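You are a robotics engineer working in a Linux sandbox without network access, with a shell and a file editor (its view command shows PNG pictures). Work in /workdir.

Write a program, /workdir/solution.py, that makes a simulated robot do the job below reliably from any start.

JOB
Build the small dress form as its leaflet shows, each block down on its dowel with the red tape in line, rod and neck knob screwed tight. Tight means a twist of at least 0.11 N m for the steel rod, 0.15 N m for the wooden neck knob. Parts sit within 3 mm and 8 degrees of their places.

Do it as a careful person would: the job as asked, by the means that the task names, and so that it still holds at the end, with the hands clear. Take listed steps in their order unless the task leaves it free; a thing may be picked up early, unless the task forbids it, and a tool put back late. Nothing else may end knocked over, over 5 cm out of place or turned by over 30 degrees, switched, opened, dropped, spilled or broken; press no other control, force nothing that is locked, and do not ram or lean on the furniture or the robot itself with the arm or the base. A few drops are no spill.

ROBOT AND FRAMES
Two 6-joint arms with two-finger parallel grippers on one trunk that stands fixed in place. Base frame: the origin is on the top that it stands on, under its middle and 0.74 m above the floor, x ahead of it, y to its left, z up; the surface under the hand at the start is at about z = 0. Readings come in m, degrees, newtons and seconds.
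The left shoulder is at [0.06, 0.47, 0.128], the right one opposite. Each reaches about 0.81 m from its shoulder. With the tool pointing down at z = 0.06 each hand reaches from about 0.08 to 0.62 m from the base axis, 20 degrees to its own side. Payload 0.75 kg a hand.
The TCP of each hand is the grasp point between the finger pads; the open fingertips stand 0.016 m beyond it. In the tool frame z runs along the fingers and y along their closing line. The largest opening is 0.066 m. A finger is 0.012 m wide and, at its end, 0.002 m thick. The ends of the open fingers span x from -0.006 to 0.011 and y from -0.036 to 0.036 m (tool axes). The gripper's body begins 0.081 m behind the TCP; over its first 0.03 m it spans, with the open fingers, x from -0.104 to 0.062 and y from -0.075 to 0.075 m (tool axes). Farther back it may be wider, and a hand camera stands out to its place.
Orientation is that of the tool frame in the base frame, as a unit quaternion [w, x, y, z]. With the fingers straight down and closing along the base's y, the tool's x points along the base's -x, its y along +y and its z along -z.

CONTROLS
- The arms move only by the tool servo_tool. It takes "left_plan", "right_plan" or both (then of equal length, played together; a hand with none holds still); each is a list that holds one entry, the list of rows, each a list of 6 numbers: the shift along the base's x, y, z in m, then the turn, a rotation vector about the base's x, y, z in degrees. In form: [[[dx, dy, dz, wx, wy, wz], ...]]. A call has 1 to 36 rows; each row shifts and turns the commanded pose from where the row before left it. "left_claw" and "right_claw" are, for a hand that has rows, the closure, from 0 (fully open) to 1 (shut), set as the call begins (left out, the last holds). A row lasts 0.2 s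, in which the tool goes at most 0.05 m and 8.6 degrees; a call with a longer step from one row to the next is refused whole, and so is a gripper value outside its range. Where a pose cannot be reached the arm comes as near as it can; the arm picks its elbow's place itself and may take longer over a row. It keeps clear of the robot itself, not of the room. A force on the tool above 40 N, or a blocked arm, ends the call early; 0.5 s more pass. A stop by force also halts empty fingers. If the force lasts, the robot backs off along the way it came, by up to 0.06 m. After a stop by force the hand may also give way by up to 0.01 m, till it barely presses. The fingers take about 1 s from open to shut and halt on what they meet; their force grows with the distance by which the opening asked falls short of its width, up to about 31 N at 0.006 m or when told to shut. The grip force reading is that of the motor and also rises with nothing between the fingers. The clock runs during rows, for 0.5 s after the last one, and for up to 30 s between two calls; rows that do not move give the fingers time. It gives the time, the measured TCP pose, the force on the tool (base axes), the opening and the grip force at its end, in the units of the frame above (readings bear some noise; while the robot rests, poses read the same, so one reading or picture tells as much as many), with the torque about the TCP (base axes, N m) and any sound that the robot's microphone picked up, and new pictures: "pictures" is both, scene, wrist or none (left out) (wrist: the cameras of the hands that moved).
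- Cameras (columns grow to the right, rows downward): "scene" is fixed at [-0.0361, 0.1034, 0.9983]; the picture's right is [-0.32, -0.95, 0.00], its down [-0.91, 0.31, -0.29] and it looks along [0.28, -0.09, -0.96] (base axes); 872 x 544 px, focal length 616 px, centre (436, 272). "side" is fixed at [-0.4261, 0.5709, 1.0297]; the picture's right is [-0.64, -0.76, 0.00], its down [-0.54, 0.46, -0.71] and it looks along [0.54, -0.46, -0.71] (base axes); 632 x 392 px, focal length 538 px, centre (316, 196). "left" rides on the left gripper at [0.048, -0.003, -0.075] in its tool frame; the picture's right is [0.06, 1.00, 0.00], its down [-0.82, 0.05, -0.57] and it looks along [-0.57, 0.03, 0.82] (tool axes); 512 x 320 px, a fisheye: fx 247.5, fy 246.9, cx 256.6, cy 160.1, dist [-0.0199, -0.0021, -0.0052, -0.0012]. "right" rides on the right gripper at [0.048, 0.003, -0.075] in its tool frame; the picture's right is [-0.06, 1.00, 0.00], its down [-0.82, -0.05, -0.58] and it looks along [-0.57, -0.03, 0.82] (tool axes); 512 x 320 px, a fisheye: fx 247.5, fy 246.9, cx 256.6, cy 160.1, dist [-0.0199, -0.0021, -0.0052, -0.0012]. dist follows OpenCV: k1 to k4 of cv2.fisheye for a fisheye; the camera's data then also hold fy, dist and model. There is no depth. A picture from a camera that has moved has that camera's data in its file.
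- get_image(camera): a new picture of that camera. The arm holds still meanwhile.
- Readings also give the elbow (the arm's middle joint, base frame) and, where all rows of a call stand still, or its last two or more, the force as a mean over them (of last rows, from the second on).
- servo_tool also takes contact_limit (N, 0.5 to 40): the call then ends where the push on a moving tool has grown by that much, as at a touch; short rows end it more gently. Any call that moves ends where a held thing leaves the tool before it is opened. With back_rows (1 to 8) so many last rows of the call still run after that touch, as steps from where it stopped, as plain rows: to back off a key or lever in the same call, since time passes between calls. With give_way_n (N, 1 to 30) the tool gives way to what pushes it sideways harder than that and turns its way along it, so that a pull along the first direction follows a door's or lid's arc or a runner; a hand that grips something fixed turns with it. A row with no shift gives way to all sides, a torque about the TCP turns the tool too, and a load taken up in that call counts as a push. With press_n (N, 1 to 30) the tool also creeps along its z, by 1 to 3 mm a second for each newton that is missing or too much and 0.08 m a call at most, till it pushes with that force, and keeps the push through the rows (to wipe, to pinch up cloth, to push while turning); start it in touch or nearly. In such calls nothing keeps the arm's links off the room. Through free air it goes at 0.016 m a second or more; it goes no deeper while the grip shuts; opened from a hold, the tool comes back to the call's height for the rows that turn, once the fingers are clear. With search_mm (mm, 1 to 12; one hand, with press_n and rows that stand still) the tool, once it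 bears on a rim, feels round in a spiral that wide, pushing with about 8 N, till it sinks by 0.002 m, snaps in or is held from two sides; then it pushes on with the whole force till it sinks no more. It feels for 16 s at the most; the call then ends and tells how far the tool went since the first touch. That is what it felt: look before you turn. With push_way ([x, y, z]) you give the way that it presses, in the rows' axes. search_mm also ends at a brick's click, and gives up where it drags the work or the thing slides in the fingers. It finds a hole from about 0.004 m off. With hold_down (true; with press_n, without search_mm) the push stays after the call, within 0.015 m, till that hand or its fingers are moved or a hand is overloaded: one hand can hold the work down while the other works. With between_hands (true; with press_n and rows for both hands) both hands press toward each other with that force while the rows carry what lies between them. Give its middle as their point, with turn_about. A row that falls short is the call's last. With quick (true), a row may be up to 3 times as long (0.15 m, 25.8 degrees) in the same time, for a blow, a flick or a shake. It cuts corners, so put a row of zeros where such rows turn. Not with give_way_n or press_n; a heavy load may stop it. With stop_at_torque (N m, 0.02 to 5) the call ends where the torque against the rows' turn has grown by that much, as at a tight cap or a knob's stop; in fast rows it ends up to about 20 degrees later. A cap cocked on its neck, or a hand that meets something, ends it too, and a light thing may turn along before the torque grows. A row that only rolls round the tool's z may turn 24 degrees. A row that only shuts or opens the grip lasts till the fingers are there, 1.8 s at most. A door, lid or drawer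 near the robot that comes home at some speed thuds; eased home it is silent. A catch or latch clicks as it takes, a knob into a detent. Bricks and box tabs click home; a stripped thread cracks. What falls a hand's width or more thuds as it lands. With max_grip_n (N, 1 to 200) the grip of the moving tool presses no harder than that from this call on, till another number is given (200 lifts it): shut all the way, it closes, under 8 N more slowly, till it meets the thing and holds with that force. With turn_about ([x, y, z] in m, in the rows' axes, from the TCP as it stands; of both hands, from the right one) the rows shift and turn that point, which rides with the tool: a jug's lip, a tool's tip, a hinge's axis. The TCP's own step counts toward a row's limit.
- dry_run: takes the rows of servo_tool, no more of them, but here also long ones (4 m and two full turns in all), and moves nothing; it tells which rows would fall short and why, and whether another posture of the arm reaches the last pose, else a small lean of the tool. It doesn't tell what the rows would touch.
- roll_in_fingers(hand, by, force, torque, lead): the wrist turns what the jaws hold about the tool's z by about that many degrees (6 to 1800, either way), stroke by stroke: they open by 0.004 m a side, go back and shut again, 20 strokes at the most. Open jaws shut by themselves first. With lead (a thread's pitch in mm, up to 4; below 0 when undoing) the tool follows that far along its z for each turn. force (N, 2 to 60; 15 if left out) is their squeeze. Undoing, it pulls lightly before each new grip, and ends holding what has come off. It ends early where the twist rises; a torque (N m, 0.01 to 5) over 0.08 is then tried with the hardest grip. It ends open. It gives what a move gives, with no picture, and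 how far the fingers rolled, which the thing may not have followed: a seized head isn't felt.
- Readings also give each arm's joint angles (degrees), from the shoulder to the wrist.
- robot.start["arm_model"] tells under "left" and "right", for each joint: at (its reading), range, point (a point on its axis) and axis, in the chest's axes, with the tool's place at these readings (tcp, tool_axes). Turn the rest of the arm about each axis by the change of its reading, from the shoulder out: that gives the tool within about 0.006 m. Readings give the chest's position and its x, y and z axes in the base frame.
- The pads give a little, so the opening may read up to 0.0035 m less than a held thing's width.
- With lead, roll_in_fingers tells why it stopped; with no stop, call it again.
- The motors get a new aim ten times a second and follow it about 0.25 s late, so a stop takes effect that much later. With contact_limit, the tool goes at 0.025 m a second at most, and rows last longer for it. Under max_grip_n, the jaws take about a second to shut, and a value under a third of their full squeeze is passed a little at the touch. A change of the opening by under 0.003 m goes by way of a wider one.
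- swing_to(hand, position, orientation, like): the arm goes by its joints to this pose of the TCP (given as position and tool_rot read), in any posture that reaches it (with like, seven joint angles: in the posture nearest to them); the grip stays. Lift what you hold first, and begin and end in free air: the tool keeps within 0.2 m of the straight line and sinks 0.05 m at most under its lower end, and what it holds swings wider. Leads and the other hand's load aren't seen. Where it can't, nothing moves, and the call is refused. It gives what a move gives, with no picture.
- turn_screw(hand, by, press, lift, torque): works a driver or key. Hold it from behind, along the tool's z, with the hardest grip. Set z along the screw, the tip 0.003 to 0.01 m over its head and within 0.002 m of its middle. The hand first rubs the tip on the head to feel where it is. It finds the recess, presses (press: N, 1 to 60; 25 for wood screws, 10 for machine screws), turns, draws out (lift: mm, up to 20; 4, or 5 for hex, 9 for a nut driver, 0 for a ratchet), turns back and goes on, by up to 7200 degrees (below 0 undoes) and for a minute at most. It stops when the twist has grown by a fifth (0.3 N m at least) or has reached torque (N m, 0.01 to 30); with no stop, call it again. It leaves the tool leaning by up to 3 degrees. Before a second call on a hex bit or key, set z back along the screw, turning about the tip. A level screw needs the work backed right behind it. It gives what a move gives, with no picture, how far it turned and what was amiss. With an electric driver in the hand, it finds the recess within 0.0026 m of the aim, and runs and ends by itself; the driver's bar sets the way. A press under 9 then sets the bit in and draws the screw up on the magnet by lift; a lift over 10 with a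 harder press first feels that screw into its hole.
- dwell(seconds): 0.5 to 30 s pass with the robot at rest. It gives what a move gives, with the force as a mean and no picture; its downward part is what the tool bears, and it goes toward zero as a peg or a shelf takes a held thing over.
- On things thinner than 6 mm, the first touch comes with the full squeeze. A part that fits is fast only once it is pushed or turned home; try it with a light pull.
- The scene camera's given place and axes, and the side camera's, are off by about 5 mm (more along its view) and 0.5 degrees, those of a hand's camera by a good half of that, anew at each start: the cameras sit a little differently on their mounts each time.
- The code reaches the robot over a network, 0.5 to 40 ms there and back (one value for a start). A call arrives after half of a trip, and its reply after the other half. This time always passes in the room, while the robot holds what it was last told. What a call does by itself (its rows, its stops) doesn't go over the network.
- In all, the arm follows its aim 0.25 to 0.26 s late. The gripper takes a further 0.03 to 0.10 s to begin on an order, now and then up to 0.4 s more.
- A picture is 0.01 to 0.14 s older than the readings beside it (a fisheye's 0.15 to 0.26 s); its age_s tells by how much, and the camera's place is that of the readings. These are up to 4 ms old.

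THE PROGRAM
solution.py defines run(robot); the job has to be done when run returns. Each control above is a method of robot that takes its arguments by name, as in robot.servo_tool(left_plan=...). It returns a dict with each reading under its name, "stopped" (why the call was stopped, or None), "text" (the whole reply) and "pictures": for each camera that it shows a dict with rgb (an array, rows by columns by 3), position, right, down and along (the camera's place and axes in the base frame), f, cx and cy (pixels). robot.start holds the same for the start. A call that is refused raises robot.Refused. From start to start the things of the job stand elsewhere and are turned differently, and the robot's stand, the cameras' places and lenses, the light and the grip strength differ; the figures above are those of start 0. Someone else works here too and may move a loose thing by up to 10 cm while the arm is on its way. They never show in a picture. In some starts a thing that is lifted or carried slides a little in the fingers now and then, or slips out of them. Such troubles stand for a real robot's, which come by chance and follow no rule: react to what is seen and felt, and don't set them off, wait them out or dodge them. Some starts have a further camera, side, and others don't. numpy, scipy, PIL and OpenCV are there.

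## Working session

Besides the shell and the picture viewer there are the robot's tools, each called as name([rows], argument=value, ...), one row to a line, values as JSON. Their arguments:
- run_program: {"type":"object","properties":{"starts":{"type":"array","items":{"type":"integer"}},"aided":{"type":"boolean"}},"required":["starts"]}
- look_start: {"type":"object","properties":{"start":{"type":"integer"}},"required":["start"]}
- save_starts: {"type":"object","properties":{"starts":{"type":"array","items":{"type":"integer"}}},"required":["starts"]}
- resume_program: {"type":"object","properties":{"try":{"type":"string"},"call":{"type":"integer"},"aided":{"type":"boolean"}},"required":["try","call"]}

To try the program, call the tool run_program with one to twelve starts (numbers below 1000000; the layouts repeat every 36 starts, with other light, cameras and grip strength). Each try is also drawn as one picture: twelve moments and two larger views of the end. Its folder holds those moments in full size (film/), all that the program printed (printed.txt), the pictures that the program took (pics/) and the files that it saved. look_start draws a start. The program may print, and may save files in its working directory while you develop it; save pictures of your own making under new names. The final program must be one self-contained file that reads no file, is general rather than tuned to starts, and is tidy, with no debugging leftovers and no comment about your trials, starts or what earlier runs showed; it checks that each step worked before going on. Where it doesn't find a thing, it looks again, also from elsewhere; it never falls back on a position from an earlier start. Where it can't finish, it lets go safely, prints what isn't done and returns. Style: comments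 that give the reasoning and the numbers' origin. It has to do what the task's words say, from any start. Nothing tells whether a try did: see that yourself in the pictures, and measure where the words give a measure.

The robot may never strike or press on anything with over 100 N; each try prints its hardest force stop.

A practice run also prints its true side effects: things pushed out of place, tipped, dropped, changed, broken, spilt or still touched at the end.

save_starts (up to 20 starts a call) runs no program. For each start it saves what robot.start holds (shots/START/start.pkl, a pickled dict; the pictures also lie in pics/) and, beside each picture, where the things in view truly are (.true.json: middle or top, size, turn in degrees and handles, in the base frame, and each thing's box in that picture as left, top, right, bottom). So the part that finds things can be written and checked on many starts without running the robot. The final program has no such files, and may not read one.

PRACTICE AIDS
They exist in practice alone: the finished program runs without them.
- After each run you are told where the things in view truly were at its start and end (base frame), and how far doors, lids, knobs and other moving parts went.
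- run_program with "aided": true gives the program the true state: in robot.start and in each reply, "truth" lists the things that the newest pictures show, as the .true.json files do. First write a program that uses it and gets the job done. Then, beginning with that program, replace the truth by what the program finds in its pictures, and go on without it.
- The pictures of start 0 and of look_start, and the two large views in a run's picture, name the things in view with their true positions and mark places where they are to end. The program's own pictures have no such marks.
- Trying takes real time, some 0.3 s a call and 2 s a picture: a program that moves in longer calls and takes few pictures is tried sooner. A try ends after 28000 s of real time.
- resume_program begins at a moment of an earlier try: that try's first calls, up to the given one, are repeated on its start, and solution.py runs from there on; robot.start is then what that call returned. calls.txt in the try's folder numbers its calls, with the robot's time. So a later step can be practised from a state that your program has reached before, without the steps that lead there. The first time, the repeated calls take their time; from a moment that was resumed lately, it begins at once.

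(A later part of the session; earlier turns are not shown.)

```bash
cd /workdir && ls && ls src tools runs | head -120 && wc -l src/*.py && cat tools/driver.py
```

```text
pics
runs
shots
solution.py
src
start0
tools
v
runs:
003_start0
004_start0
005_start0
006_start0
006_start20
006_start5
007_start2
007_start20
008_start20
009_start0
010_start0
011_start0
012_start0
013_start0
014_start0
015_start26
015_start28
015_start29
015_start35
015_start4
015_start5
015_start6
015_start8
016_start1
017_start1
017_start8
017_start9
018_start3
018_start8
018_start9
019_start3
019_start8
019_start9
020_start0
020_start1
020_start3
020_start8
020_start9
021_start9
022_start36
022_start37
022_start39
022_start44
022_start45
022_start46
022_start47
022_start50

src:
a_geometry.py
b_camera.py
c_arm.py
d_parts.py
e_sight.py
e_spot.py
f_plan.py
g_bench.py
h_build.py

tools:
__pycache__
ba.py
cam.py
col.py
design.py
dev.py
driver.py
dump_sights.py
ed.py
kfit.py
kin.py
last.py
lay.py
lg.sh
mont.py
ph.py
t_base.py
t_cal.py
t_close.py
t_col.py
t_det.py
t_fit.py
t_fric.py
t_map.py
t_mask.py
t_plan.py
t_rise.py
t_s2.py
t_s3.py
t_s4.py
t_s5.py
t_shape.py
t_shape2.py
t_shape3.py
t_sight.py
t_stack.py
t_x.py
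   151 src/a_geometry.py
   218 src/b_camera.py
   266 src/c_arm.py
   136 src/d_parts.py
   135 src/e_sight.py
   242 src/e_spot.py
   126 src/f_plan.py
   363 src/g_bench.py
   476 src/h_build.py
  2113 total
import os; os.environ['OMP_NUM_THREADS']=os.environ['OPENBLAS_NUM_THREADS']='1'
import sys; sys.path.insert(0,'/workdir/tools')
import ph
def run(robot):
    try: ph.run(ph.Logged(robot,5000))
    except Exception:
        import traceback;traceback.print_exc(file=sys.stdout)
```

```bash
cd /workdir && cp tools/driver.py solution.py && cat src/a_geometry.py src/b_camera.py
```

```text
"""Builds the small dress form: rod into the foot, riser, five blocks, neck piece, neck knob.

The motors' readings are some degrees off, while a bore has to meet the rod within 2 mm. So the
robot first calibrates its arms and cameras from its own pictures. It then finds each part by
fitting the part's outline to several pictures at once, and plans each grasp and path against a
model of what it has found. Each step is looked at afterwards and done again if it did not work.

Lengths are in m, angles in degrees. A pose is a 4 x 4 matrix; most functions take stacks of them.
"""
import contextlib
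import copy
import itertools

import cv2
import numpy as np
from scipy.linalg import block_diag
from scipy.sparse import coo_matrix
from scipy.sparse.csgraph import connected_components
from scipy.spatial.transform import Rotation

X, Y, Z = 0, 1, 2


class Trouble(Exception):
    """A step did not work; the text says what was seen or felt."""


class Hopeless(Exception):
    """Trying again would not help."""


# ---------------------------------------------------------------------------------- geometry

def turn(axis, degrees):
    angle = np.radians(degrees)
    pose = np.tile(np.eye(4), np.shape(angle) + (1, 1))
    i, j = (axis + 1) % 3, (axis + 2) % 3
    pose[..., i, i] = pose[..., j, j] = np.cos(angle)
    pose[..., j, i] = np.sin(angle)
    pose[..., i, j] = -np.sin(angle)
    return pose


def shift(x=0.0, y=0.0, z=0.0):
    by = np.stack(np.broadcast_arrays(x, y, z), -1)
    pose = np.tile(np.eye(4), by.shape[:-1] + (1, 1))
    pose[..., :3, 3] = by
    return pose


def inverse(pose):
    return np.linalg.inv(pose)


def carry(pose, points):
    """Points (n x 3) given in the pose's own axes, in the outer ones."""
    return points @ np.swapaxes(pose[..., :3, :3], -1, -2) + pose[..., None, :3, 3]


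def nudge(pose, step):
    """The pose after a shift and a turn about its own origin, both in the outer axes."""
    step = np.asarray(step, float)
    out = shift(*(pose[:3, 3] + step[..., :3]).T)
    out[..., :3, :3] = Rotation.from_rotvec(step[..., 3:], degrees=True).as_matrix() @ pose[:3, :3]
    return out


def between(first, second):
    """The step that nudges the first pose onto the second."""
    spin = second[..., :3, :3] @ np.swapaxes(first[..., :3, :3], -1, -2)
    return np.concatenate([second[..., :3, 3] - first[..., :3, 3],
                           Rotation.from_matrix(spin).as_rotvec(degrees=True)], -1)


def length(vectors):
    return np.sqrt(np.einsum('...i,...i->...', vectors, vectors))


def unit(vectors):
    return vectors / (length(vectors)[..., None] + 1e-12)


def crosser(vectors):
    """The matrices that take the cross product with these vectors from the left."""
    return np.cross(np.eye(3), vectors[..., None, :])


def yaw_of(pose):
    return np.degrees(np.arctan2(pose[..., 1, 0], pose[..., 0, 0]))


def lean_of(pose):
    return np.degrees(np.arccos(np.clip(pose[..., 2, 2], -1, 1)))


def wrapped(degrees):
    return (degrees + 180) % 360 - 180


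# -------------------------------------------------------------------------------- kinematics

# Link lengths and joint ranges as robot.start["arm_model"] gives them, without its fixed third
# joint. The left arm counts its three rolling joints the other way round.
UPPER_ARM = np.array([0.05955, 0.0, 0.3])
FOREARM, WRIST_TO_TCP = 0.3, 0.19974
JOINT_AXES = (Z, Y, Y, Z, Y, Z)
JOINT_SIGNS = {'left': np.array([-1, 1, 1, -1, 1, -1]), 'right': np.ones(6)}
# A few degrees inside the ranges, and away from the straight elbow (11 degrees) and the straight
# wrist (0), where the robot's own solver could swing into another posture.
JOINT_LOW = np.array([-170, -90, 23, -165, 14, -168])
JOINT_HIGH = np.array([170, 67, 168, 165, 122, 168])


def link_poses(shoulder, angles):
    """The poses of the six links, each with its origin on its joint's axis, and of the tool."""
    reaches = (shoulder, None, UPPER_ARM, (0, 0, FOREARM), None, None)
    pose, poses = np.eye(4), []
    for k, (axis, reach) in enumerate(zip(JOINT_AXES, reaches)):
        joint = turn(axis, angles[..., k])
        if reach is not None:
            joint[..., :3, 3] = reach
        pose = pose @ joint
        poses.append(pose)
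    return poses + [pose @ shift(z=WRIST_TO_TCP)]


def joint_angles(shoulder, tool):
    """Angles that reach the tool's pose with the elbow up and the wrist bent; nan out of reach."""
    wrist = tool[..., :3, 3] - WRIST_TO_TCP * tool[..., :3, 2] - shoulder
    upper, crook = length(UPPER_ARM), np.arctan2(UPPER_ARM[X], UPPER_ARM[Z])
    cosine = (length(wrist) ** 2 - upper ** 2 - FOREARM ** 2) / (2 * upper * FOREARM)
    bend = np.arccos(np.where(np.abs(cosine) <= 1, cosine, np.nan))
    waist = np.arctan2(wrist[..., Y], wrist[..., X])
    lift = (np.arctan2(length(wrist[..., :2]), wrist[..., Z])
            - np.arctan2(FOREARM * np.sin(bend), upper + FOREARM * cosine))
    rest = turn(Y, -np.degrees(lift + bend)) @ turn(Z, -np.degrees(waist)) @ tool
    return np.degrees(np.stack([
        waist, lift - crook, bend + crook, np.arctan2(rest[..., 1, 2], rest[..., 0, 2]),
        np.arccos(np.clip(rest[..., 2, 2], -1, 1)), np.arctan2(rest[..., 2, 1], -rest[..., 2, 0])], -1))


def joint_room(angles):
    """Degrees to the nearest joint limit; negative where there is no such posture."""
    return np.nan_to_num(np.minimum(angles - JOINT_LOW, JOINT_HIGH - angles).min(-1), nan=-99)


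def pointing(heading, tilt):
    """The tool pointing down, then tilted so that the fingers swing out toward the heading."""
    return turn(Z, heading) @ turn(Y, 180 - np.asarray(tilt))


# ----------------------------------------------------------------------------------- cameras

class Camera:
    """A lens, where it is mounted and, for a hand's camera, the arm that carries it."""

    def __init__(self, name, picture, arm=None):
        self.name, self.arm = name, arm
        self.focal = np.array([picture['f'], picture.get('fy', picture['f'])])
        self.centre = np.array([picture['cx'], picture['cy']]) - 0.5  # to pixel indices
        self.fisheye = picture.get('dist')
        self.size = np.array(picture['rgb'].shape[1::-1])
        pose = shift(*picture['position'])
        axes = np.array([picture['right'], picture['down'], picture['along']]).T
        pose[:3, :3] = Rotation.from_matrix(axes).as_matrix()
        self.given_mount = inverse(arm.tool_at(arm.motors)) @ pose if arm else pose
        self.mount_error = np.zeros(6)

    @property
    def mount(self):
        return nudge(self.given_mount, self.mount_error)

    def _stretch(self, angle):
        k, a2 = self.fisheye, angle * angle
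        return 1 + a2 * (k[0] + a2 * (k[1] + a2 * (k[2] + a2 * k[3])))

    def pixels(self, points):
        """Where points in the camera's axes are seen."""
        if self.fisheye is None:
            scale = 1 / np.maximum(points[..., Z], 1e-3)
        else:
            aside = length(points[..., :2]) + 1e-12
            angle = np.arctan2(aside, points[..., Z])
            scale = angle * self._stretch(np.minimum(angle, 1.3)) / aside
        return points[..., :2] * scale[..., None] * self.focal + self.centre

    def rays(self, pixels):
        """Unit rays in the camera's axes."""
        flat = (pixels - self.centre) / self.focal
        ahead = np.ones(flat.shape[:-1])
        if self.fisheye is not None:
            angle = seen = length(flat) + 1e-12
            for _ in range(8):
                angle = seen / self._stretch(np.minimum(angle, 1.3))
            ahead = seen / np.tan(angle)
        return unit(np.concatenate([flat, ahead[..., None]], -1))


class View:
    """One picture, the motor angles at its moment and the balls that stand for the arms in it."""

    def __init__(self, camera, rgb, screens):
        self.camera, self.rgb, self.screens = camera, rgb, screens
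        self.motors = camera.arm.motors if camera.arm else None
        self.jitter = np.zeros(6)  # what the motors' counting steps leave of this pose's error
        self.corners = None
        self.place()

    def place(self):
        """Works the camera's pose out from the calibration as it stands."""
        arm = self.camera.arm
        carrier = arm.tool_at(self.motors + arm.offsets) if arm else np.eye(4)
        self.pose = nudge(carrier @ self.camera.mount, self.jitter)
        self.eye, self.clear_to = self.pose[:3, 3], None

    def pixels(self, points):
        return self.camera.pixels((points - self.eye) @ self.pose[:3, :3])

    def shows(self, points):
        """Which points are in the picture and not behind an arm."""
        if self.clear_to is None:
            columns, rows = (np.arange(1, size, 3) for size in self.camera.size)
            rays = self.camera.rays(np.stack(np.meshgrid(columns, rows), -1))
            clear_to = np.where(rays[..., Z] > 0.55, 9.0, 0)  # a fisheye's corners are black
            for middle, radius in zip((self.screens[:, :3] - self.eye) @ self.pose[:3, :3], self.screens[:, 3]):
                rim = np.sqrt(max(middle @ middle - (radius + 0.002) ** 2, 0))
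                if rim > 0.02:  # nearer than that is only the camera's own housing
                    clear_to[(rays @ middle > rim) & (clear_to > rim)] = rim
            self.clear_to = np.pad(clear_to, 1)
        cell = np.clip(self.pixels(points) / 3 + 1, 0, np.array(self.clear_to.shape[::-1]) - 1).astype(int)
        return length(points - self.eye) + 0.002 < self.clear_to[cell[..., 1], cell[..., 0]]

    def find_corners(self):
        """SIFT features as rays and descriptors; none on the black fingers, which ride along."""
        grey = cv2.cvtColor(self.rgb, cv2.COLOR_RGB2GRAY)
        dark = cv2.morphologyEx(np.uint8(grey < 45), cv2.MORPH_OPEN, np.ones((11, 11)))
        sift = cv2.SIFT_create(900, contrastThreshold=0.02, enable_precise_upscale=True)
        spots, looks = sift.detectAndCompute(grey, 1 - cv2.dilate(dark, np.ones((15, 15))))
        if looks is None:
            looks = np.zeros((0, 128), np.float32)
        pixels = np.array([spot.pt for spot in spots]).reshape(-1, 2)
        self.corners = self.camera.rays(pixels), np.sqrt(looks / (looks.sum(1, keepdims=True) + 1e-6))


# ------------------------------------------------------------------------------- calibration

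# Expected sizes of the errors: the task's figures for the cameras and, for the joints, its
# "2 to 6 degrees" at the hand, most of which arises in the wrist.
JOINT_DOUBT = [1.5, 0.7, 0.7, 4.0, 1.5, 2.0]
HAND_MOUNT_DOUBT = [0.003] * 3 + [0.25] * 3
FIXED_MOUNT_DOUBT = [0.006, 0.006, 0.012] + [0.5] * 3
JITTER_DOUBT = [0.0004] * 3 + [0.07] * 3


def matched_corners(first, second):
    """Index pairs of the features that look alike and agree on one motion of the camera."""
    (rays1, looks1), (rays2, looks2) = first.corners, second.corners
    none = np.zeros((0, 2), int)
    if min(len(rays1), len(rays2)) < 15:
        return none
    unlike = 2 - 2 * looks1 @ looks2.T
    rows = np.arange(len(rays1))
    best, mutual = unlike.argmin(1), unlike.argmin(0)
    nearest = unlike[rows, best]
    unlike[rows, best] = 4
    clear = (nearest < 0.6 * unlike.min(1)) & (mutual[best] == rows)
    pairs = np.c_[rows, best][clear]
    if len(pairs) < 15:
        return none
    a, b = rays1[pairs[:, 0]], rays2[pairs[:, 1]]
    _, agree = cv2.findEssentialMat(a[:, :2] / a[:, 2:], b[:, :2] / b[:, 2:], np.eye(3),
                                    cv2.RANSAC, 0.99, 0.004, 60)
    return none if agree is None or agree.sum() < 12 else pairs[agree.ravel() > 0]


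def sightings(views):
    """Features seen in three views or more, as rows of view number, point number and ray."""
    for view in views:
        if view.corners is None:
            view.find_corners()
    counts = [len(view.corners[0]) for view in views]
    first = np.cumsum([0] + counts)
    links = np.vstack([matched_corners(views[i], views[j]) + first[[i, j]]
                       for i, j in itertools.combinations(range(len(views)), 2)])
    graph = coo_matrix((np.ones(len(links)), links.T), (first[-1], first[-1]))
    point = connected_components(graph, directed=False)[1]
    seen_in = np.repeat(np.arange(len(views)), counts)
    times = np.bincount(point)
    in_views = np.bincount(np.unique(np.c_[point, seen_in], axis=0)[:, 0])
    keep = ((in_views >= 3) & (in_views >= 0.9 * times))[point]
    rays = np.vstack([view.corners[0] for view in views])
    return seen_in[keep], np.unique(point[keep], return_inverse=True)[1], rays[keep]


def summed(index, values, count):
    """Sums of the values that share an index."""
    picker = coo_matrix((np.ones(len(index)), (index, np.arange(len(index)))), (count, len(index)))
    return (picker @ values.reshape(len(index), -1)).reshape((count,) + values.shape[1:])


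def view_levers(views, unknowns):
    """How each view's pose (m, radians) answers to each unknown (m, degrees)."""
    column = {id(values): k for k, (values, _) in enumerate(unknowns)}
    to_radians = np.diag([1, 1, 1] + [np.radians(1)] * 3)
    levers = np.zeros((len(views), 6, len(unknowns), 6))
    for lever, view in zip(levers, views):
        arm, carrier = view.camera.arm, np.eye(3)
        if arm:
            links = link_poses(arm.shoulder, view.motors + arm.offsets)
            carrier = links[-1][:3, :3]
            for k, (link, axis) in enumerate(zip(links, JOINT_AXES)):
                spin = np.radians(link[:3, axis])
                lever[:, column[id(arm.offsets)], k] = np.r_[np.cross(spin, view.eye - link[:3, 3]), spin]
            lever[:, column[id(view.jitter)]] = to_radians
        lever[:, column[id(view.camera.mount_error)]] = np.kron(np.eye(2), carrier) @ to_radians
    return levers.reshape(6 * len(views), -1)


def calibrate(views):
    """Bundle adjustment of the joints' offsets, the cameras' mounts and the features' places.

    Returns the places of the features that fit."""
    cameras = list(dict.fromkeys(view.camera for view in views))
    unknowns = [(c.mount_error, HAND_MOUNT_DOUBT if c.arm else FIXED_MOUNT_DOUBT) for c in cameras]
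    unknowns += [(c.arm.offsets, JOINT_DOUBT) for c in cameras if c.arm]
    unknowns += [(view.jitter, JITTER_DOUBT) for view in views if view.camera.arm]
    trust = np.concatenate([doubt for _, doubt in unknowns]) ** -2.0
    seen_in, point, own_rays = sightings(views)
    if len(point) < 300:
        raise Trouble('the pictures share too few features to calibrate the arms')
    n, m = len(views), point.max() + 1
    focal = np.array([view.camera.focal[0] for view in views])[seen_in]
    places = None
    # The tolerance (pixels) shrinks from that of the raw readings to that of the features.
    for tolerance in [30] * 3 + [10] * 3 + [3] * 4 + [1] * 5 + [0.6] * 5:
        poses = np.array([view.pose for view in views])[seen_in]
        eyes, rays = poses[:, :3, 3], np.einsum('nij,nj->ni', poses[:, :3, :3], own_rays)
        if places is None:
            across = np.eye(3) * 1.001 - rays[:, :, None] * rays[:, None]
            near = across @ (eyes + 0.4 * rays)[..., None]
            places = np.linalg.solve(summed(point, across, m), summed(point, near, m))[..., 0]
        toward, distance = unit(places[point] - eyes), length(places[point] - eyes)
        miss = length(toward - rays) * focal
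        weight = focal / np.hypot(tolerance, miss)
        error = (toward - rays) * weight[:, None]
        by_place = (np.eye(3) - toward[:, :, None] * toward[:, None]) * (weight / distance)[:, None, None]
        by_pose = np.concatenate([-by_place, crosser(rays) * weight[:, None, None]], 2)
        # The places are eliminated first (Schur complement), which leaves a small system.
        give = np.linalg.inv(summed(point, by_place.mT @ by_place, m) + 100 * np.eye(3))
        place_pull = summed(point, by_place.mT @ error[..., None], m)
        coupling = summed(point * n + seen_in, by_place.mT @ by_pose, m * n)
        coupling = coupling.reshape(m, n, 3, 6).transpose(0, 2, 1, 3).reshape(m, 3, 6 * n)
        passed = (give @ coupling).reshape(3 * m, 6 * n)
        stiffness = np.einsum('ab,aij->aibj', np.eye(n), summed(seen_in, by_pose.mT @ by_pose, n))
        stiffness = stiffness.reshape(6 * n, 6 * n) - coupling.reshape(3 * m, 6 * n).T @ passed
        pull = summed(seen_in, by_pose.mT @ error[..., None], n).ravel() - passed.T @ place_pull.ravel()
        levers = view_levers(views, unknowns)
        now = np.concatenate([values for values, _ in unknowns])
        step = -np.linalg.solve(levers.T @ stiffness @ levers + np.diag(trust), levers.T @ pull + trust * now)
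        places = places - (give @ place_pull)[..., 0] - (passed @ (levers @ step)).reshape(m, 3)
        for (values, _), change in zip(unknowns, step.reshape(-1, 6)):
            values += change
        for view in views:
            view.place()
    if np.median(miss) > 1:
        raise Trouble('the pictures do not agree on a calibration of the arms')
    return places[np.bincount(point, miss < 1) >= 3]
```

```bash
cd /workdir && cat src/c_arm.py src/d_parts.py
```

```text
# ---------------------------------------------------------------------------------- the arms

FULL_OPENING = 0.066
# The arm's weight as masses at the elbow, wrist and fingers, the degrees by which each joint gives
# per metre of their leverage, and those by which friction makes it trail its aim (plus 0.3 of its
# sag). They are fitted to aims and readings at rest, which they match to 0.2 degrees.
MASSES, SOFTNESS = np.array([2.3, 1.1, 1.0]), np.array([0, 0.8, 0.8, 2.5, 2.0, 0])
FRICTION_LAG = np.array([0.2, 0.25, 0.25, 0.06, 0.06, 0.2])

# The hand as balls (x, y, z, radius) in the tool's axes, after the task's spans: the slide bar,
# the hand camera, the bracket on the side opposite to it, and the motors up to the wrist.
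PALM_BALLS = np.array(
    [(x, y, -0.097, 0.019) for x in (-0.014, 0.018) for y in np.linspace(-0.06, 0.06, 5)]
    + [(0.052, 0, -0.083, 0.012)]
    + [(x, y, z, 0.016) for x, z in ((-0.094, -0.109), (-0.075, -0.12)) for y in (-0.011, 0.011)]
    + [(-0.085, 0, -0.137, 0.028), (-0.045, 0, -0.14, 0.026),
       (0, 0, -0.135, 0.033), (0, 0, -0.168, 0.04), (0, 0, -0.2, 0.04)])


def hand_balls(opening):
    """The fingers are wedges, 10 mm wide at the tip, that widen and thicken toward the palm."""
    back = np.array([0.002, 0.008, 0.016, 0.026, 0.039, 0.055, 0.073])
    radius = 0.0022 + 0.135 * back
    edges = (-0.002 - 0.19 * back + radius, 0.008 + 0.28 * back - radius)
    finger = np.vstack([np.c_[x, radius, 0.016 - back, radius] for x in edges]
                       + [(0.013, 0.016, -0.045, 0.009), (0.022, 0.018, -0.059, 0.011)])
    finger[:, Y] += opening / 2
    return np.vstack([finger, finger * (1, -1, 1, 1), PALM_BALLS])


class Solid:
    """An obstacle: a box whose upright edges may be rounded, up to a full cylinder."""

    def __init__(self, pose, size, rounding=0.0):
        self.into, self.half, self.rounding = inverse(pose), np.array(size) / 2, rounding

    def distance(self, points):
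        out = np.abs(points @ self.into[:3, :3].T + self.into[:3, 3]) - self.half
        x, y, z = out[..., X] + self.rounding, out[..., Y] + self.rounding, out[..., Z]
        flat = np.hypot(x.clip(0), y.clip(0)) + np.maximum(x, y).clip(None, 0) - self.rounding
        return np.hypot(flat.clip(0), z.clip(0)) + np.maximum(flat, z).clip(None, 0)


class Ball:
    def __init__(self, middle, radius):
        self.middle, self.radius = middle, radius

    def distance(self, points):
        return length(points - self.middle) - self.radius


def gap(balls, solids):
    """The least distance between a set of balls (or each of a stack of sets) and the solids."""
    return np.min([(s.distance(balls[..., :3]) - balls[..., 3]).min(-1) for s in solids], 0)


def gap_between(balls, others):
    square = ((balls[..., :3] ** 2).sum(-1)[..., None] + (others[:, :3] ** 2).sum(-1)
              - 2 * balls[..., :3] @ others[:, :3].T)
    return (np.sqrt(square.clip(0)) - balls[..., 3:] - others[:, 3]).min((-1, -2))


def carry_balls(pose, balls):
    middles = carry(pose, balls[:, :3])
    return np.concatenate([middles, np.broadcast_to(balls[:, 3:], middles.shape[:-1] + (1,))], -1)


class Arm:
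    """One arm. Its poses and angles are the true ones, the motors' plus the calibrated offsets."""

    def __init__(self, robot, hand):
        self.robot, self.hand = robot, hand
        self.shoulder = np.round(np.add(robot.start['arm_model'][hand]['point'][1],
                                        robot.start['chest position']), 3)
        self.offsets = np.zeros(6)
        self.other = None
        self.held = self.hold = self.width = None  # the part in the fingers, its pose in the tool's axes, its width
        self.read(robot.start)
        # The robot never tells its commanded pose, so that is estimated and then followed row by row.
        self.aim, self.bias = self.tool_at(self.motors - self.sag(self.motors)), np.zeros(6)
        self.camera = Camera(hand, robot.start['pictures'][hand], self)

    def read(self, reply):
        angles = np.delete(reply[self.hand + '_joint angles'], 2) * JOINT_SIGNS[self.hand]
        # The angles come rounded to 0.1 degrees; the position, given to 0.1 mm, refines them.
        places = self.tool_at(angles + np.r_[np.zeros((1, 6)), 0.01 * np.eye(6)])[:, :3, 3]
        lever = (places[1:] - places[0]) / 0.01
        miss = reply[self.hand + '_position'] - places[0]
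        self.motors = angles + lever @ np.linalg.solve(lever.T @ lever + 1e-5 * np.eye(3), miss)
        self.opening = reply[self.hand + '_grip_width']
        self.force, self.moment = reply[self.hand + '_contact_force'], reply[self.hand + '_moment']

    def twist(self, point):
        """The torque on the hand about the upright line through the point."""
        return self.moment[Z] + np.cross(self.tool[:3, 3] - point, self.force)[Z]

    def sag(self, angles):
        links = link_poses(self.shoulder, angles[..., None, :] + 0.01 * np.eye(7, 6))
        energy = np.stack([pose[..., Z, 3] for pose in (links[2], links[3], links[6])], -1) @ MASSES
        return SOFTNESS * (energy[..., 6:] - energy[..., :6]) / np.radians(0.01)

    def tool_at(self, angles):
        return link_poses(self.shoulder, angles)[-1]

    def angles_for(self, tool):
        return joint_angles(self.shoulder, tool)

    @property
    def angles(self):
        return self.motors + self.offsets

    @property
    def tool(self):
        return self.tool_at(self.angles)

    def balls(self, angles=None, opening=None, laden=True):
        links = link_poses(self.shoulder, self.angles if angles is None else angles)
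        hand = hand_balls(self.opening if opening is None else opening)
        if laden and self.held:
            hand = np.vstack([hand, carry_balls(self.hold, self.held.shape.balls)])
        forearm = np.array([(0, 0, z, 0.04) for z in np.linspace(0, 0.27, 8)])
        upper_arm = np.array([(0, 0, z, 0.045) for z in np.linspace(0.15, 0.29, 4)])
        return np.concatenate([carry_balls(links[-1], hand), carry_balls(links[2], forearm),
                               carry_balls(links[1], upper_arm)], -2)

    def call(self, control, **arguments):
        reply = getattr(self.robot, control)(**arguments)
        self.read(reply)
        self.other.read(reply)
        return reply

    def send(self, aims, **options):
        """Plays the aims as rows, split where they would be too long.

        Returns whether a stop on torque ended it; any other early end raises Trouble."""
        starts = np.concatenate([[self.aim], aims[:-1]])
        steps = between(starts, aims)
        rolls = np.abs((steps[:, 3:] * starts[:, :3, Z]).sum(1)) > length(steps[:, 3:]) - 1e-6
        counts = np.maximum(length(steps[:, :3]) / 0.048, length(steps[:, 3:]) / np.where(rolls, 23, 8.4))
        aims = np.concatenate([nudge(start, np.linspace(0, 1, int(count) + 2)[1:, None] * step)
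                               for start, step, count in zip(starts, steps, counts)])
        for k in range(0, len(aims), 36):
            poses = np.concatenate([[self.aim], aims[k:k + 36]])
            rows = between(poses[:-1], poses[1:]).tolist()
            reply = self.call('servo_tool', **{self.hand + '_plan': [rows]}, **options)
            self.aim = poses[-1]
            if reply['stopped'] or 'out of reach' in reply['text']:
                # The aim is now the pose at the stop, from which the arm has sunk a little.
                self.aim = self.tool_at(self.motors - 0.2 * self.sag(self.motors))
                if 'stop_at_torque' in options and 'left the tool' not in str(reply['stopped']):
                    return True
                raise Trouble(f"the {self.hand} arm stopped: {reply['stopped'] or 'out of reach'}")
        return False

    def follow(self, path, learn=True):
        """Goes through the angles, one row each, aiming ahead of each joint by its sag and friction lag.

        In free air, what is left of the error is learnt: as a bias of the joints, which holds only
        nearby, and after long moves as an error in the estimate of the aim."""
        far = learn and np.abs(path[-1] - self.angles).max() > 30
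        if far:
            self.bias = np.zeros(6)
        steps, sag = np.diff(np.vstack([self.angles, path]), axis=0), self.sag(path)
        ahead = (FRICTION_LAG + 0.3 * np.abs(sag)) * np.clip(steps / 0.08, -1, 1)
        self.send(self.tool_at(path - self.offsets - sag + self.bias + ahead))
        if far:
            self.aim = nudge(self.aim, 0.2 * between(self.tool_at(path[-1]), self.tool))
        if learn:
            self.bias = np.clip(self.bias + (0.4 if far else 0.6) * np.clip(path[-1] - self.angles, -1, 1), -3, 3)

    def travel(self, corners, pace=0.028, learn=True):
        """Along straight lines of joint angles, at most `pace` a row, easing in and out."""
        corners = np.vstack([self.angles, corners])
        path = np.vstack([corners[:1]] + [np.linspace(a, b, 9)[1:] for a, b in zip(corners, corners[1:])])
        tools = self.tool_at(path)
        steps = between(tools[:-1], tools[1:])
        effort = np.max([length(steps[:, :3]) / pace, length(steps[:, 3:]) / 6.5,
                         np.abs(np.diff(path, axis=0)).max(1) / 9], 0)
        effort = np.r_[0, np.cumsum(effort + 1e-9)]
        rows = int(effort[-1]) + (2 if effort[-1] > 0.5 else 1)
        share = np.ones(rows)
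        share[[0, -1]] = 0.5
        at = np.cumsum(share) / share.sum() * effort[-1]
        self.follow(np.stack([np.interp(at, effort, joint) for joint in path.T], -1), learn)

    def line(self, tool, pace=0.012, learn=True, start=None):
        """Moves the tool straight to the pose, along the line from `start` if that is given."""
        start = self.tool if start is None else start
        step = between(start, tool)
        count = int(length(step[:3]) / 0.008 + length(step[3:]) / 4) + 1
        path = self.angles_for(nudge(start, np.linspace(0, 1, count + 1)[1:, None] * step))
        if joint_room(path).min() < -3:
            raise Trouble(f'the {self.hand} arm cannot reach along that line')
        self.travel(path, pace, learn)

    def settle(self, tool, within=0.0006):
        """Closes in on a pose in free air; what counts is the underside of a held part."""
        spot = self.hold if self.held else np.eye(4)
        for attempt in range(10):
            miss = between(self.tool @ spot, tool @ spot)
            print('        settle', miss * MM) if attempt > 3 else None  #DEV
            if length(miss[:3] * (1, 1, 0.5)) < within * (1 + attempt / 6) and length(miss[3:]) < 0.7:
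                return
            self.line(tool)

    def backed_off(self, tool, by):
        """The tool drawn back along its fingers by that much, or as far as the arm can."""
        tools = tool @ shift(z=-np.linspace(0, by, 11))
        return tools[np.cumprod(joint_room(self.angles_for(tools[1:])) > 0).sum()]

    def relax(self):
        """Stops pushing on whatever holds the hand back."""
        self.follow(self.angles[None], learn=False)

    def roll(self, to, pace=22, **options):
        """Turns the last joint alone, to that angle; clockwise, seen from the wrist, if it grows."""
        by = to - self.angles[5]
        return self.send(self.aim @ turn(Z, np.linspace(0, by, int(abs(by) / pace) + 2)[1:]), **options)

    def grip(self, opening):
        closure = float(np.clip(1 - opening / FULL_OPENING, 0, 1))
        self.send(np.array([self.aim] * 5), **{self.hand + '_claw': closure})


def find_route(start, goal, detours, room, dice):
    """Corners of a path of joint angles that keeps 20 mm clear: straight, or by the first free one
    of the detours, or else as RRT-Connect finds it.

    room(angles) gives the clearance. Near its ends the path may be as tight as they are."""
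    tight = room(np.array([start, goal])) - 0.002

    def free(a, b):
        path = np.linspace(a, b, int(np.abs(b - a).max() / 1.5) + 2)
        away = np.abs(path[:, None] - [start, goal]).max(-1)
        return (room(path) >= np.minimum(0.02, (tight + 0.0004 * away).min(-1))).all()

    for detour in [[]] + detours:
        corners = [start, *detour, goal]
        if all(free(a, b) for a, b in zip(corners, corners[1:])):
            return corners[1:]
    low = np.maximum(JOINT_LOW, np.minimum(start, goal) - 45)
    high = np.minimum(JOINT_HIGH, np.maximum(start, goal) + 45)
    trees = [[[start]], [[goal]]]  # each node is the whole branch that leads to it

    def nearest(tree, angles):
        return tree[np.argmin(length((np.array([b[-1] for b in tree]) - angles) * [3, 3, 2, 1, 1, 0.5]))]

    for k in range(1500):
        target = dice.uniform(low, high)
        branch = nearest(trees[k % 2], target)
        node = branch[-1] + (target - branch[-1]) * min(1, dice.uniform(5, 40) / length(target - branch[-1]))
        if not free(branch[-1], node):
            continue
        trees[k % 2].append(branch + [node])
        facing = nearest(trees[1 - k % 2], node)
        if free(node, facing[-1]):
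            path = (branch + [node] + facing[::-1])[::-1 if k % 2 else 1]
            for _ in range(40):
                i, j = np.sort(dice.choice(len(path) - 1, 2, replace=False))
                a, b = (path[c] + dice.random() * (path[c + 1] - path[c]) for c in (i, j))
                if free(a, b):
                    path[i + 1:j + 1] = [a, b]
            return path[1:]
    raise Trouble('there is no free path for the arm')


# --------------------------------------------------------------------------------- the parts

BORE = 0.0053  # radius
DOWEL = np.array([(0, 2.5), (3, 2.5), (5.5, 2.5), (8, 1.2)]) / 1000  # height and radius
DOWEL_X, TAPE_HALF, BAND_HALF = 0.02, 0.0022, 0.0018


class Shape:
    """A part's form, with z along its bore from its underside and, for a block, x toward its dowel.

    The profile lists rings (mm): height and radius, or height, half length, half depth and the y of
    the middle. From it come short edges that may show in a picture, spots on its sides and
    balls for the clearance checks."""

    def __init__(self, profile, material, band=None, dowel=False):
        rings = np.array(profile) / 1000
        self.is_block = rings.shape[1] == 4
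        self.rings = rings if self.is_block else np.c_[rings, rings[:, 1], 0 * rings[:, 1]]
        self.height, self.radius, self.depth = self.rings[:, :3].max(0)
        self.is_long = self.height > 0.1
        self.material, self.top = material, self.height + dowel * DOWEL[-1, 0]
        self.edges = []
        stripes = [band / 1000 + side * BAND_HALF for side in (-1, 1)] if band else []
        levels = np.unique(np.r_[rings[:, 0], stripes])
        levels = np.unique(np.concatenate([np.linspace(a, b, int((b - a) / 0.006) + 2)
                                           for a, b in zip(levels, levels[1:])]))
        skin = self.ring(levels)
        if skin[-1, 1] > 2 * BORE:
            skin = np.vstack([(0, BORE, BORE, 0), skin, (self.height, BORE, BORE, 0)])
            stripes += [0, self.height]
        faces = self.add_skin(skin, stripes)
        if self.is_block:
            faces = faces[1:-1]  # the flat ends are bare wood
            self.edges += [(self.meridian(levels, side * TAPE_HALF), True) for side in (-1, 1)]
        if dowel:
            self.add_skin(np.c_[DOWEL, DOWEL[:, 1], 0 * DOWEL[:, 1]], [], (DOWEL_X, 0, self.height))
        # What is thinner than the bore is bare steel, which mirrors whatever is around it.
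        self.spots = faces[length(faces[..., 0, :2]) > 1.5 * BORE]
        self.drawn = np.concatenate([np.broadcast_to(drawn, e.shape[:-2]).ravel() for e, drawn in self.edges])
        self.edges = np.concatenate([e.reshape(-1, 4, 3) for e, _ in self.edges])
        self.balls = self.cover()

    def ring(self, z):
        return np.stack([np.interp(z, self.rings[:, 0], column) for column in self.rings.T], -1)

    def add_skin(self, rings, stripes, origin=(0, 0, 0)):
        """Adds a mesh's edges as middle, span and the normals on both sides; returns its faces."""
        around = np.linspace(0, 2 * np.pi, 4 * int(3 + 200 * rings[:, 1].max()) + 1)
        z, a, b, y = rings.T[..., None]
        mesh = np.stack([a * np.cos(around), y + b * np.sin(around), z + 0 * around], -1) + origin
        hoop, rib = np.diff(mesh, axis=1), np.diff(mesh, axis=0)
        normal = unit(np.cross(hoop[1:] + hoop[:-1], rib[:, 1:] + rib[:, :-1]))
        cap = np.broadcast_to((0.0, 0.0, 1.0), normal[:1].shape)
        below, above = np.vstack([-cap, normal]), np.vstack([normal, cap])
        middle = mesh[:, :-1] + hoop / 2
        drawn = ((below * above).sum(-1) < 0.55) | np.isin(z, stripes)
        self.edges.append((np.stack([middle, hoop, below, above], 2), drawn))
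        self.edges.append((np.stack([(mesh[:-1] + rib / 2)[:, 1:], rib[:, 1:], normal,
                                     np.roll(normal, -1, 1)], 2), False))
        return np.stack([(middle[1:] + middle[:-1]) / 2, normal], 2)

    def meridian(self, levels, x):
        """Edges down the front, where the tape runs."""
        z, _, b, y = self.ring(levels).T
        line = np.c_[x + 0 * z, y - b, z]
        span = np.diff(line, axis=0)
        normal = unit(np.cross((1, 0, 0), span))
        return np.stack([line[:-1] + span / 2, span, normal, normal], 1)

    def cover(self):
        """Balls just inside the skin."""
        size, balls = min(0.007, 0.4 * self.depth), []
        for z, a, b, y in self.ring(np.linspace(size, self.height - size, int(self.height / 0.014) + 1)):
            around = np.linspace(0, 2 * np.pi, 4 * int(a / 0.012) or 1, endpoint=False)
            a, b = max(a - size, 0), max(b - size, 0)
            balls += [(a * np.cos(k), y + b * np.sin(k), z, size) for k in around]
        return np.array(balls)

    def contains(self, points):
        """Whether the points lie more than a hair inside."""
        _, a, b, y = np.moveaxis(self.ring(points[..., Z]), -1, 0)
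        return ((np.hypot(points[..., X] / a, (points[..., Y] - y) / b) < 0.96)
                & (np.abs(2 * points[..., Z] - self.height) < self.height - 0.001))


class Part:
    """A part, where it is, and the height (mm) at which the pads take it."""

    def __init__(self, name, grip, *form, **marks):
        self.name, self.grip, self.shape = name, grip / 1000, Shape(*form, **marks)
        self.width = 2 * self.shape.ring(self.grip)[2]
        self.pose = self.last_place = None

    @property
    def middle(self):
        return (self.pose @ shift(z=self.shape.height / 2))[:3, 3]

    def lose(self):
        self.last_place, self.pose = self.middle, None

    def at(self, pose):
        twin = copy.copy(self)
        twin.pose = pose
        return twin

    def solids(self):
        """The body, and the slim thing that stands up from it: stud, rod, knob's head or dowel."""
        shape = self.shape
        slim = shape.rings[np.flatnonzero(shape.rings[:, 2] > shape.depth / 2)[-1] + 1:]
        if shape.top > shape.height:
            slim = np.array([(shape.height, DOWEL_X + DOWEL[0, 1], DOWEL[0, 1])])
        sizes = [(shape.radius, shape.depth, slim[0, 0] if len(slim) else shape.height)]
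        if len(slim):
            sizes.append((*slim[:, 1:3].max(0), shape.top))
        return [Solid(self.pose @ shift(z=top / 2), (2 * a, 2 * b, top), b) for a, b, top in sizes]


def leaflet_parts():
    """The parts in the leaflet's order, with their profiles as measured in calibrated pictures."""
    return [
        Part('foot', 32, [(0, 62.8), (7.6, 63.8), (9.8, 62.8), (15, 38), (22, 12), (22.1, 3.8), (34, 3.8)], 'black'),
        Part('rod', 212, [(0, 12.8), (24, 12.8), (24.1, 5), (254, 5), (258, 3), (274, 3)], 'brass'),
        Part('riser', 27, [(0, 16), (9.4, 16), (11.5, 9.7), (20, 9.7), (22.6, 19), (32, 19)], 'walnut'),
        Part('hip block', 23, [(0, 44.2, 26.3, 0.5), (10, 45.2, 27.8, 1.2), (20, 46.5, 28.2, 1.3),
                               (30, 45.3, 27.6, 1), (38, 44.2, 27.1, 1)], 'linen', band=22, dowel=True),
        Part('high hip block', 23, [(0, 44.2, 27.1, 1), (11, 42.3, 25.8, 0.6), (22, 38.6, 24.2, 0.5),
                                    (32, 34.3, 22.5, 0.2)], 'linen', dowel=True),
        Part('waist block', 23, [(0, 34.3, 22.5, 0.2), (9, 31.8, 21.1, 0), (17, 30.9, 21, 0),
                                 (26, 31.8, 21.4, -0.2), (35, 33.5, 22.2, -0.2)], 'linen', band=15, dowel=True),
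        Part('bust block', 26, [(0, 33.5, 22.2, -0.2), (11, 35.5, 24.8, -1), (22, 39.4, 27.5, -2.9),
                                (34, 40.7, 27.9, -2.8), (45, 41.5, 25.4, -0.9)], 'linen', band=27, dowel=True),
        Part('shoulder block', 23, [(0, 41.5, 25.4, -0.9), (8, 43.9, 23.3, 0), (16, 46.1, 20.7, 0.6),
                                    (24, 42.2, 18.6, 0.6), (32, 30.7, 16.4, 0.5), (38, 15.2, 14.7, 0)], 'linen'),
        Part('neck piece', 12, [(0, 13.5), (18, 13.5)], 'linen'),
        Part('neck knob', 10.5, [(0, 14), (12.5, 14), (15.5, 12), (19.3, 4.3), (20.8, 4.6), (25, 6.6),
                                 (29, 3.3)], 'walnut')]
```

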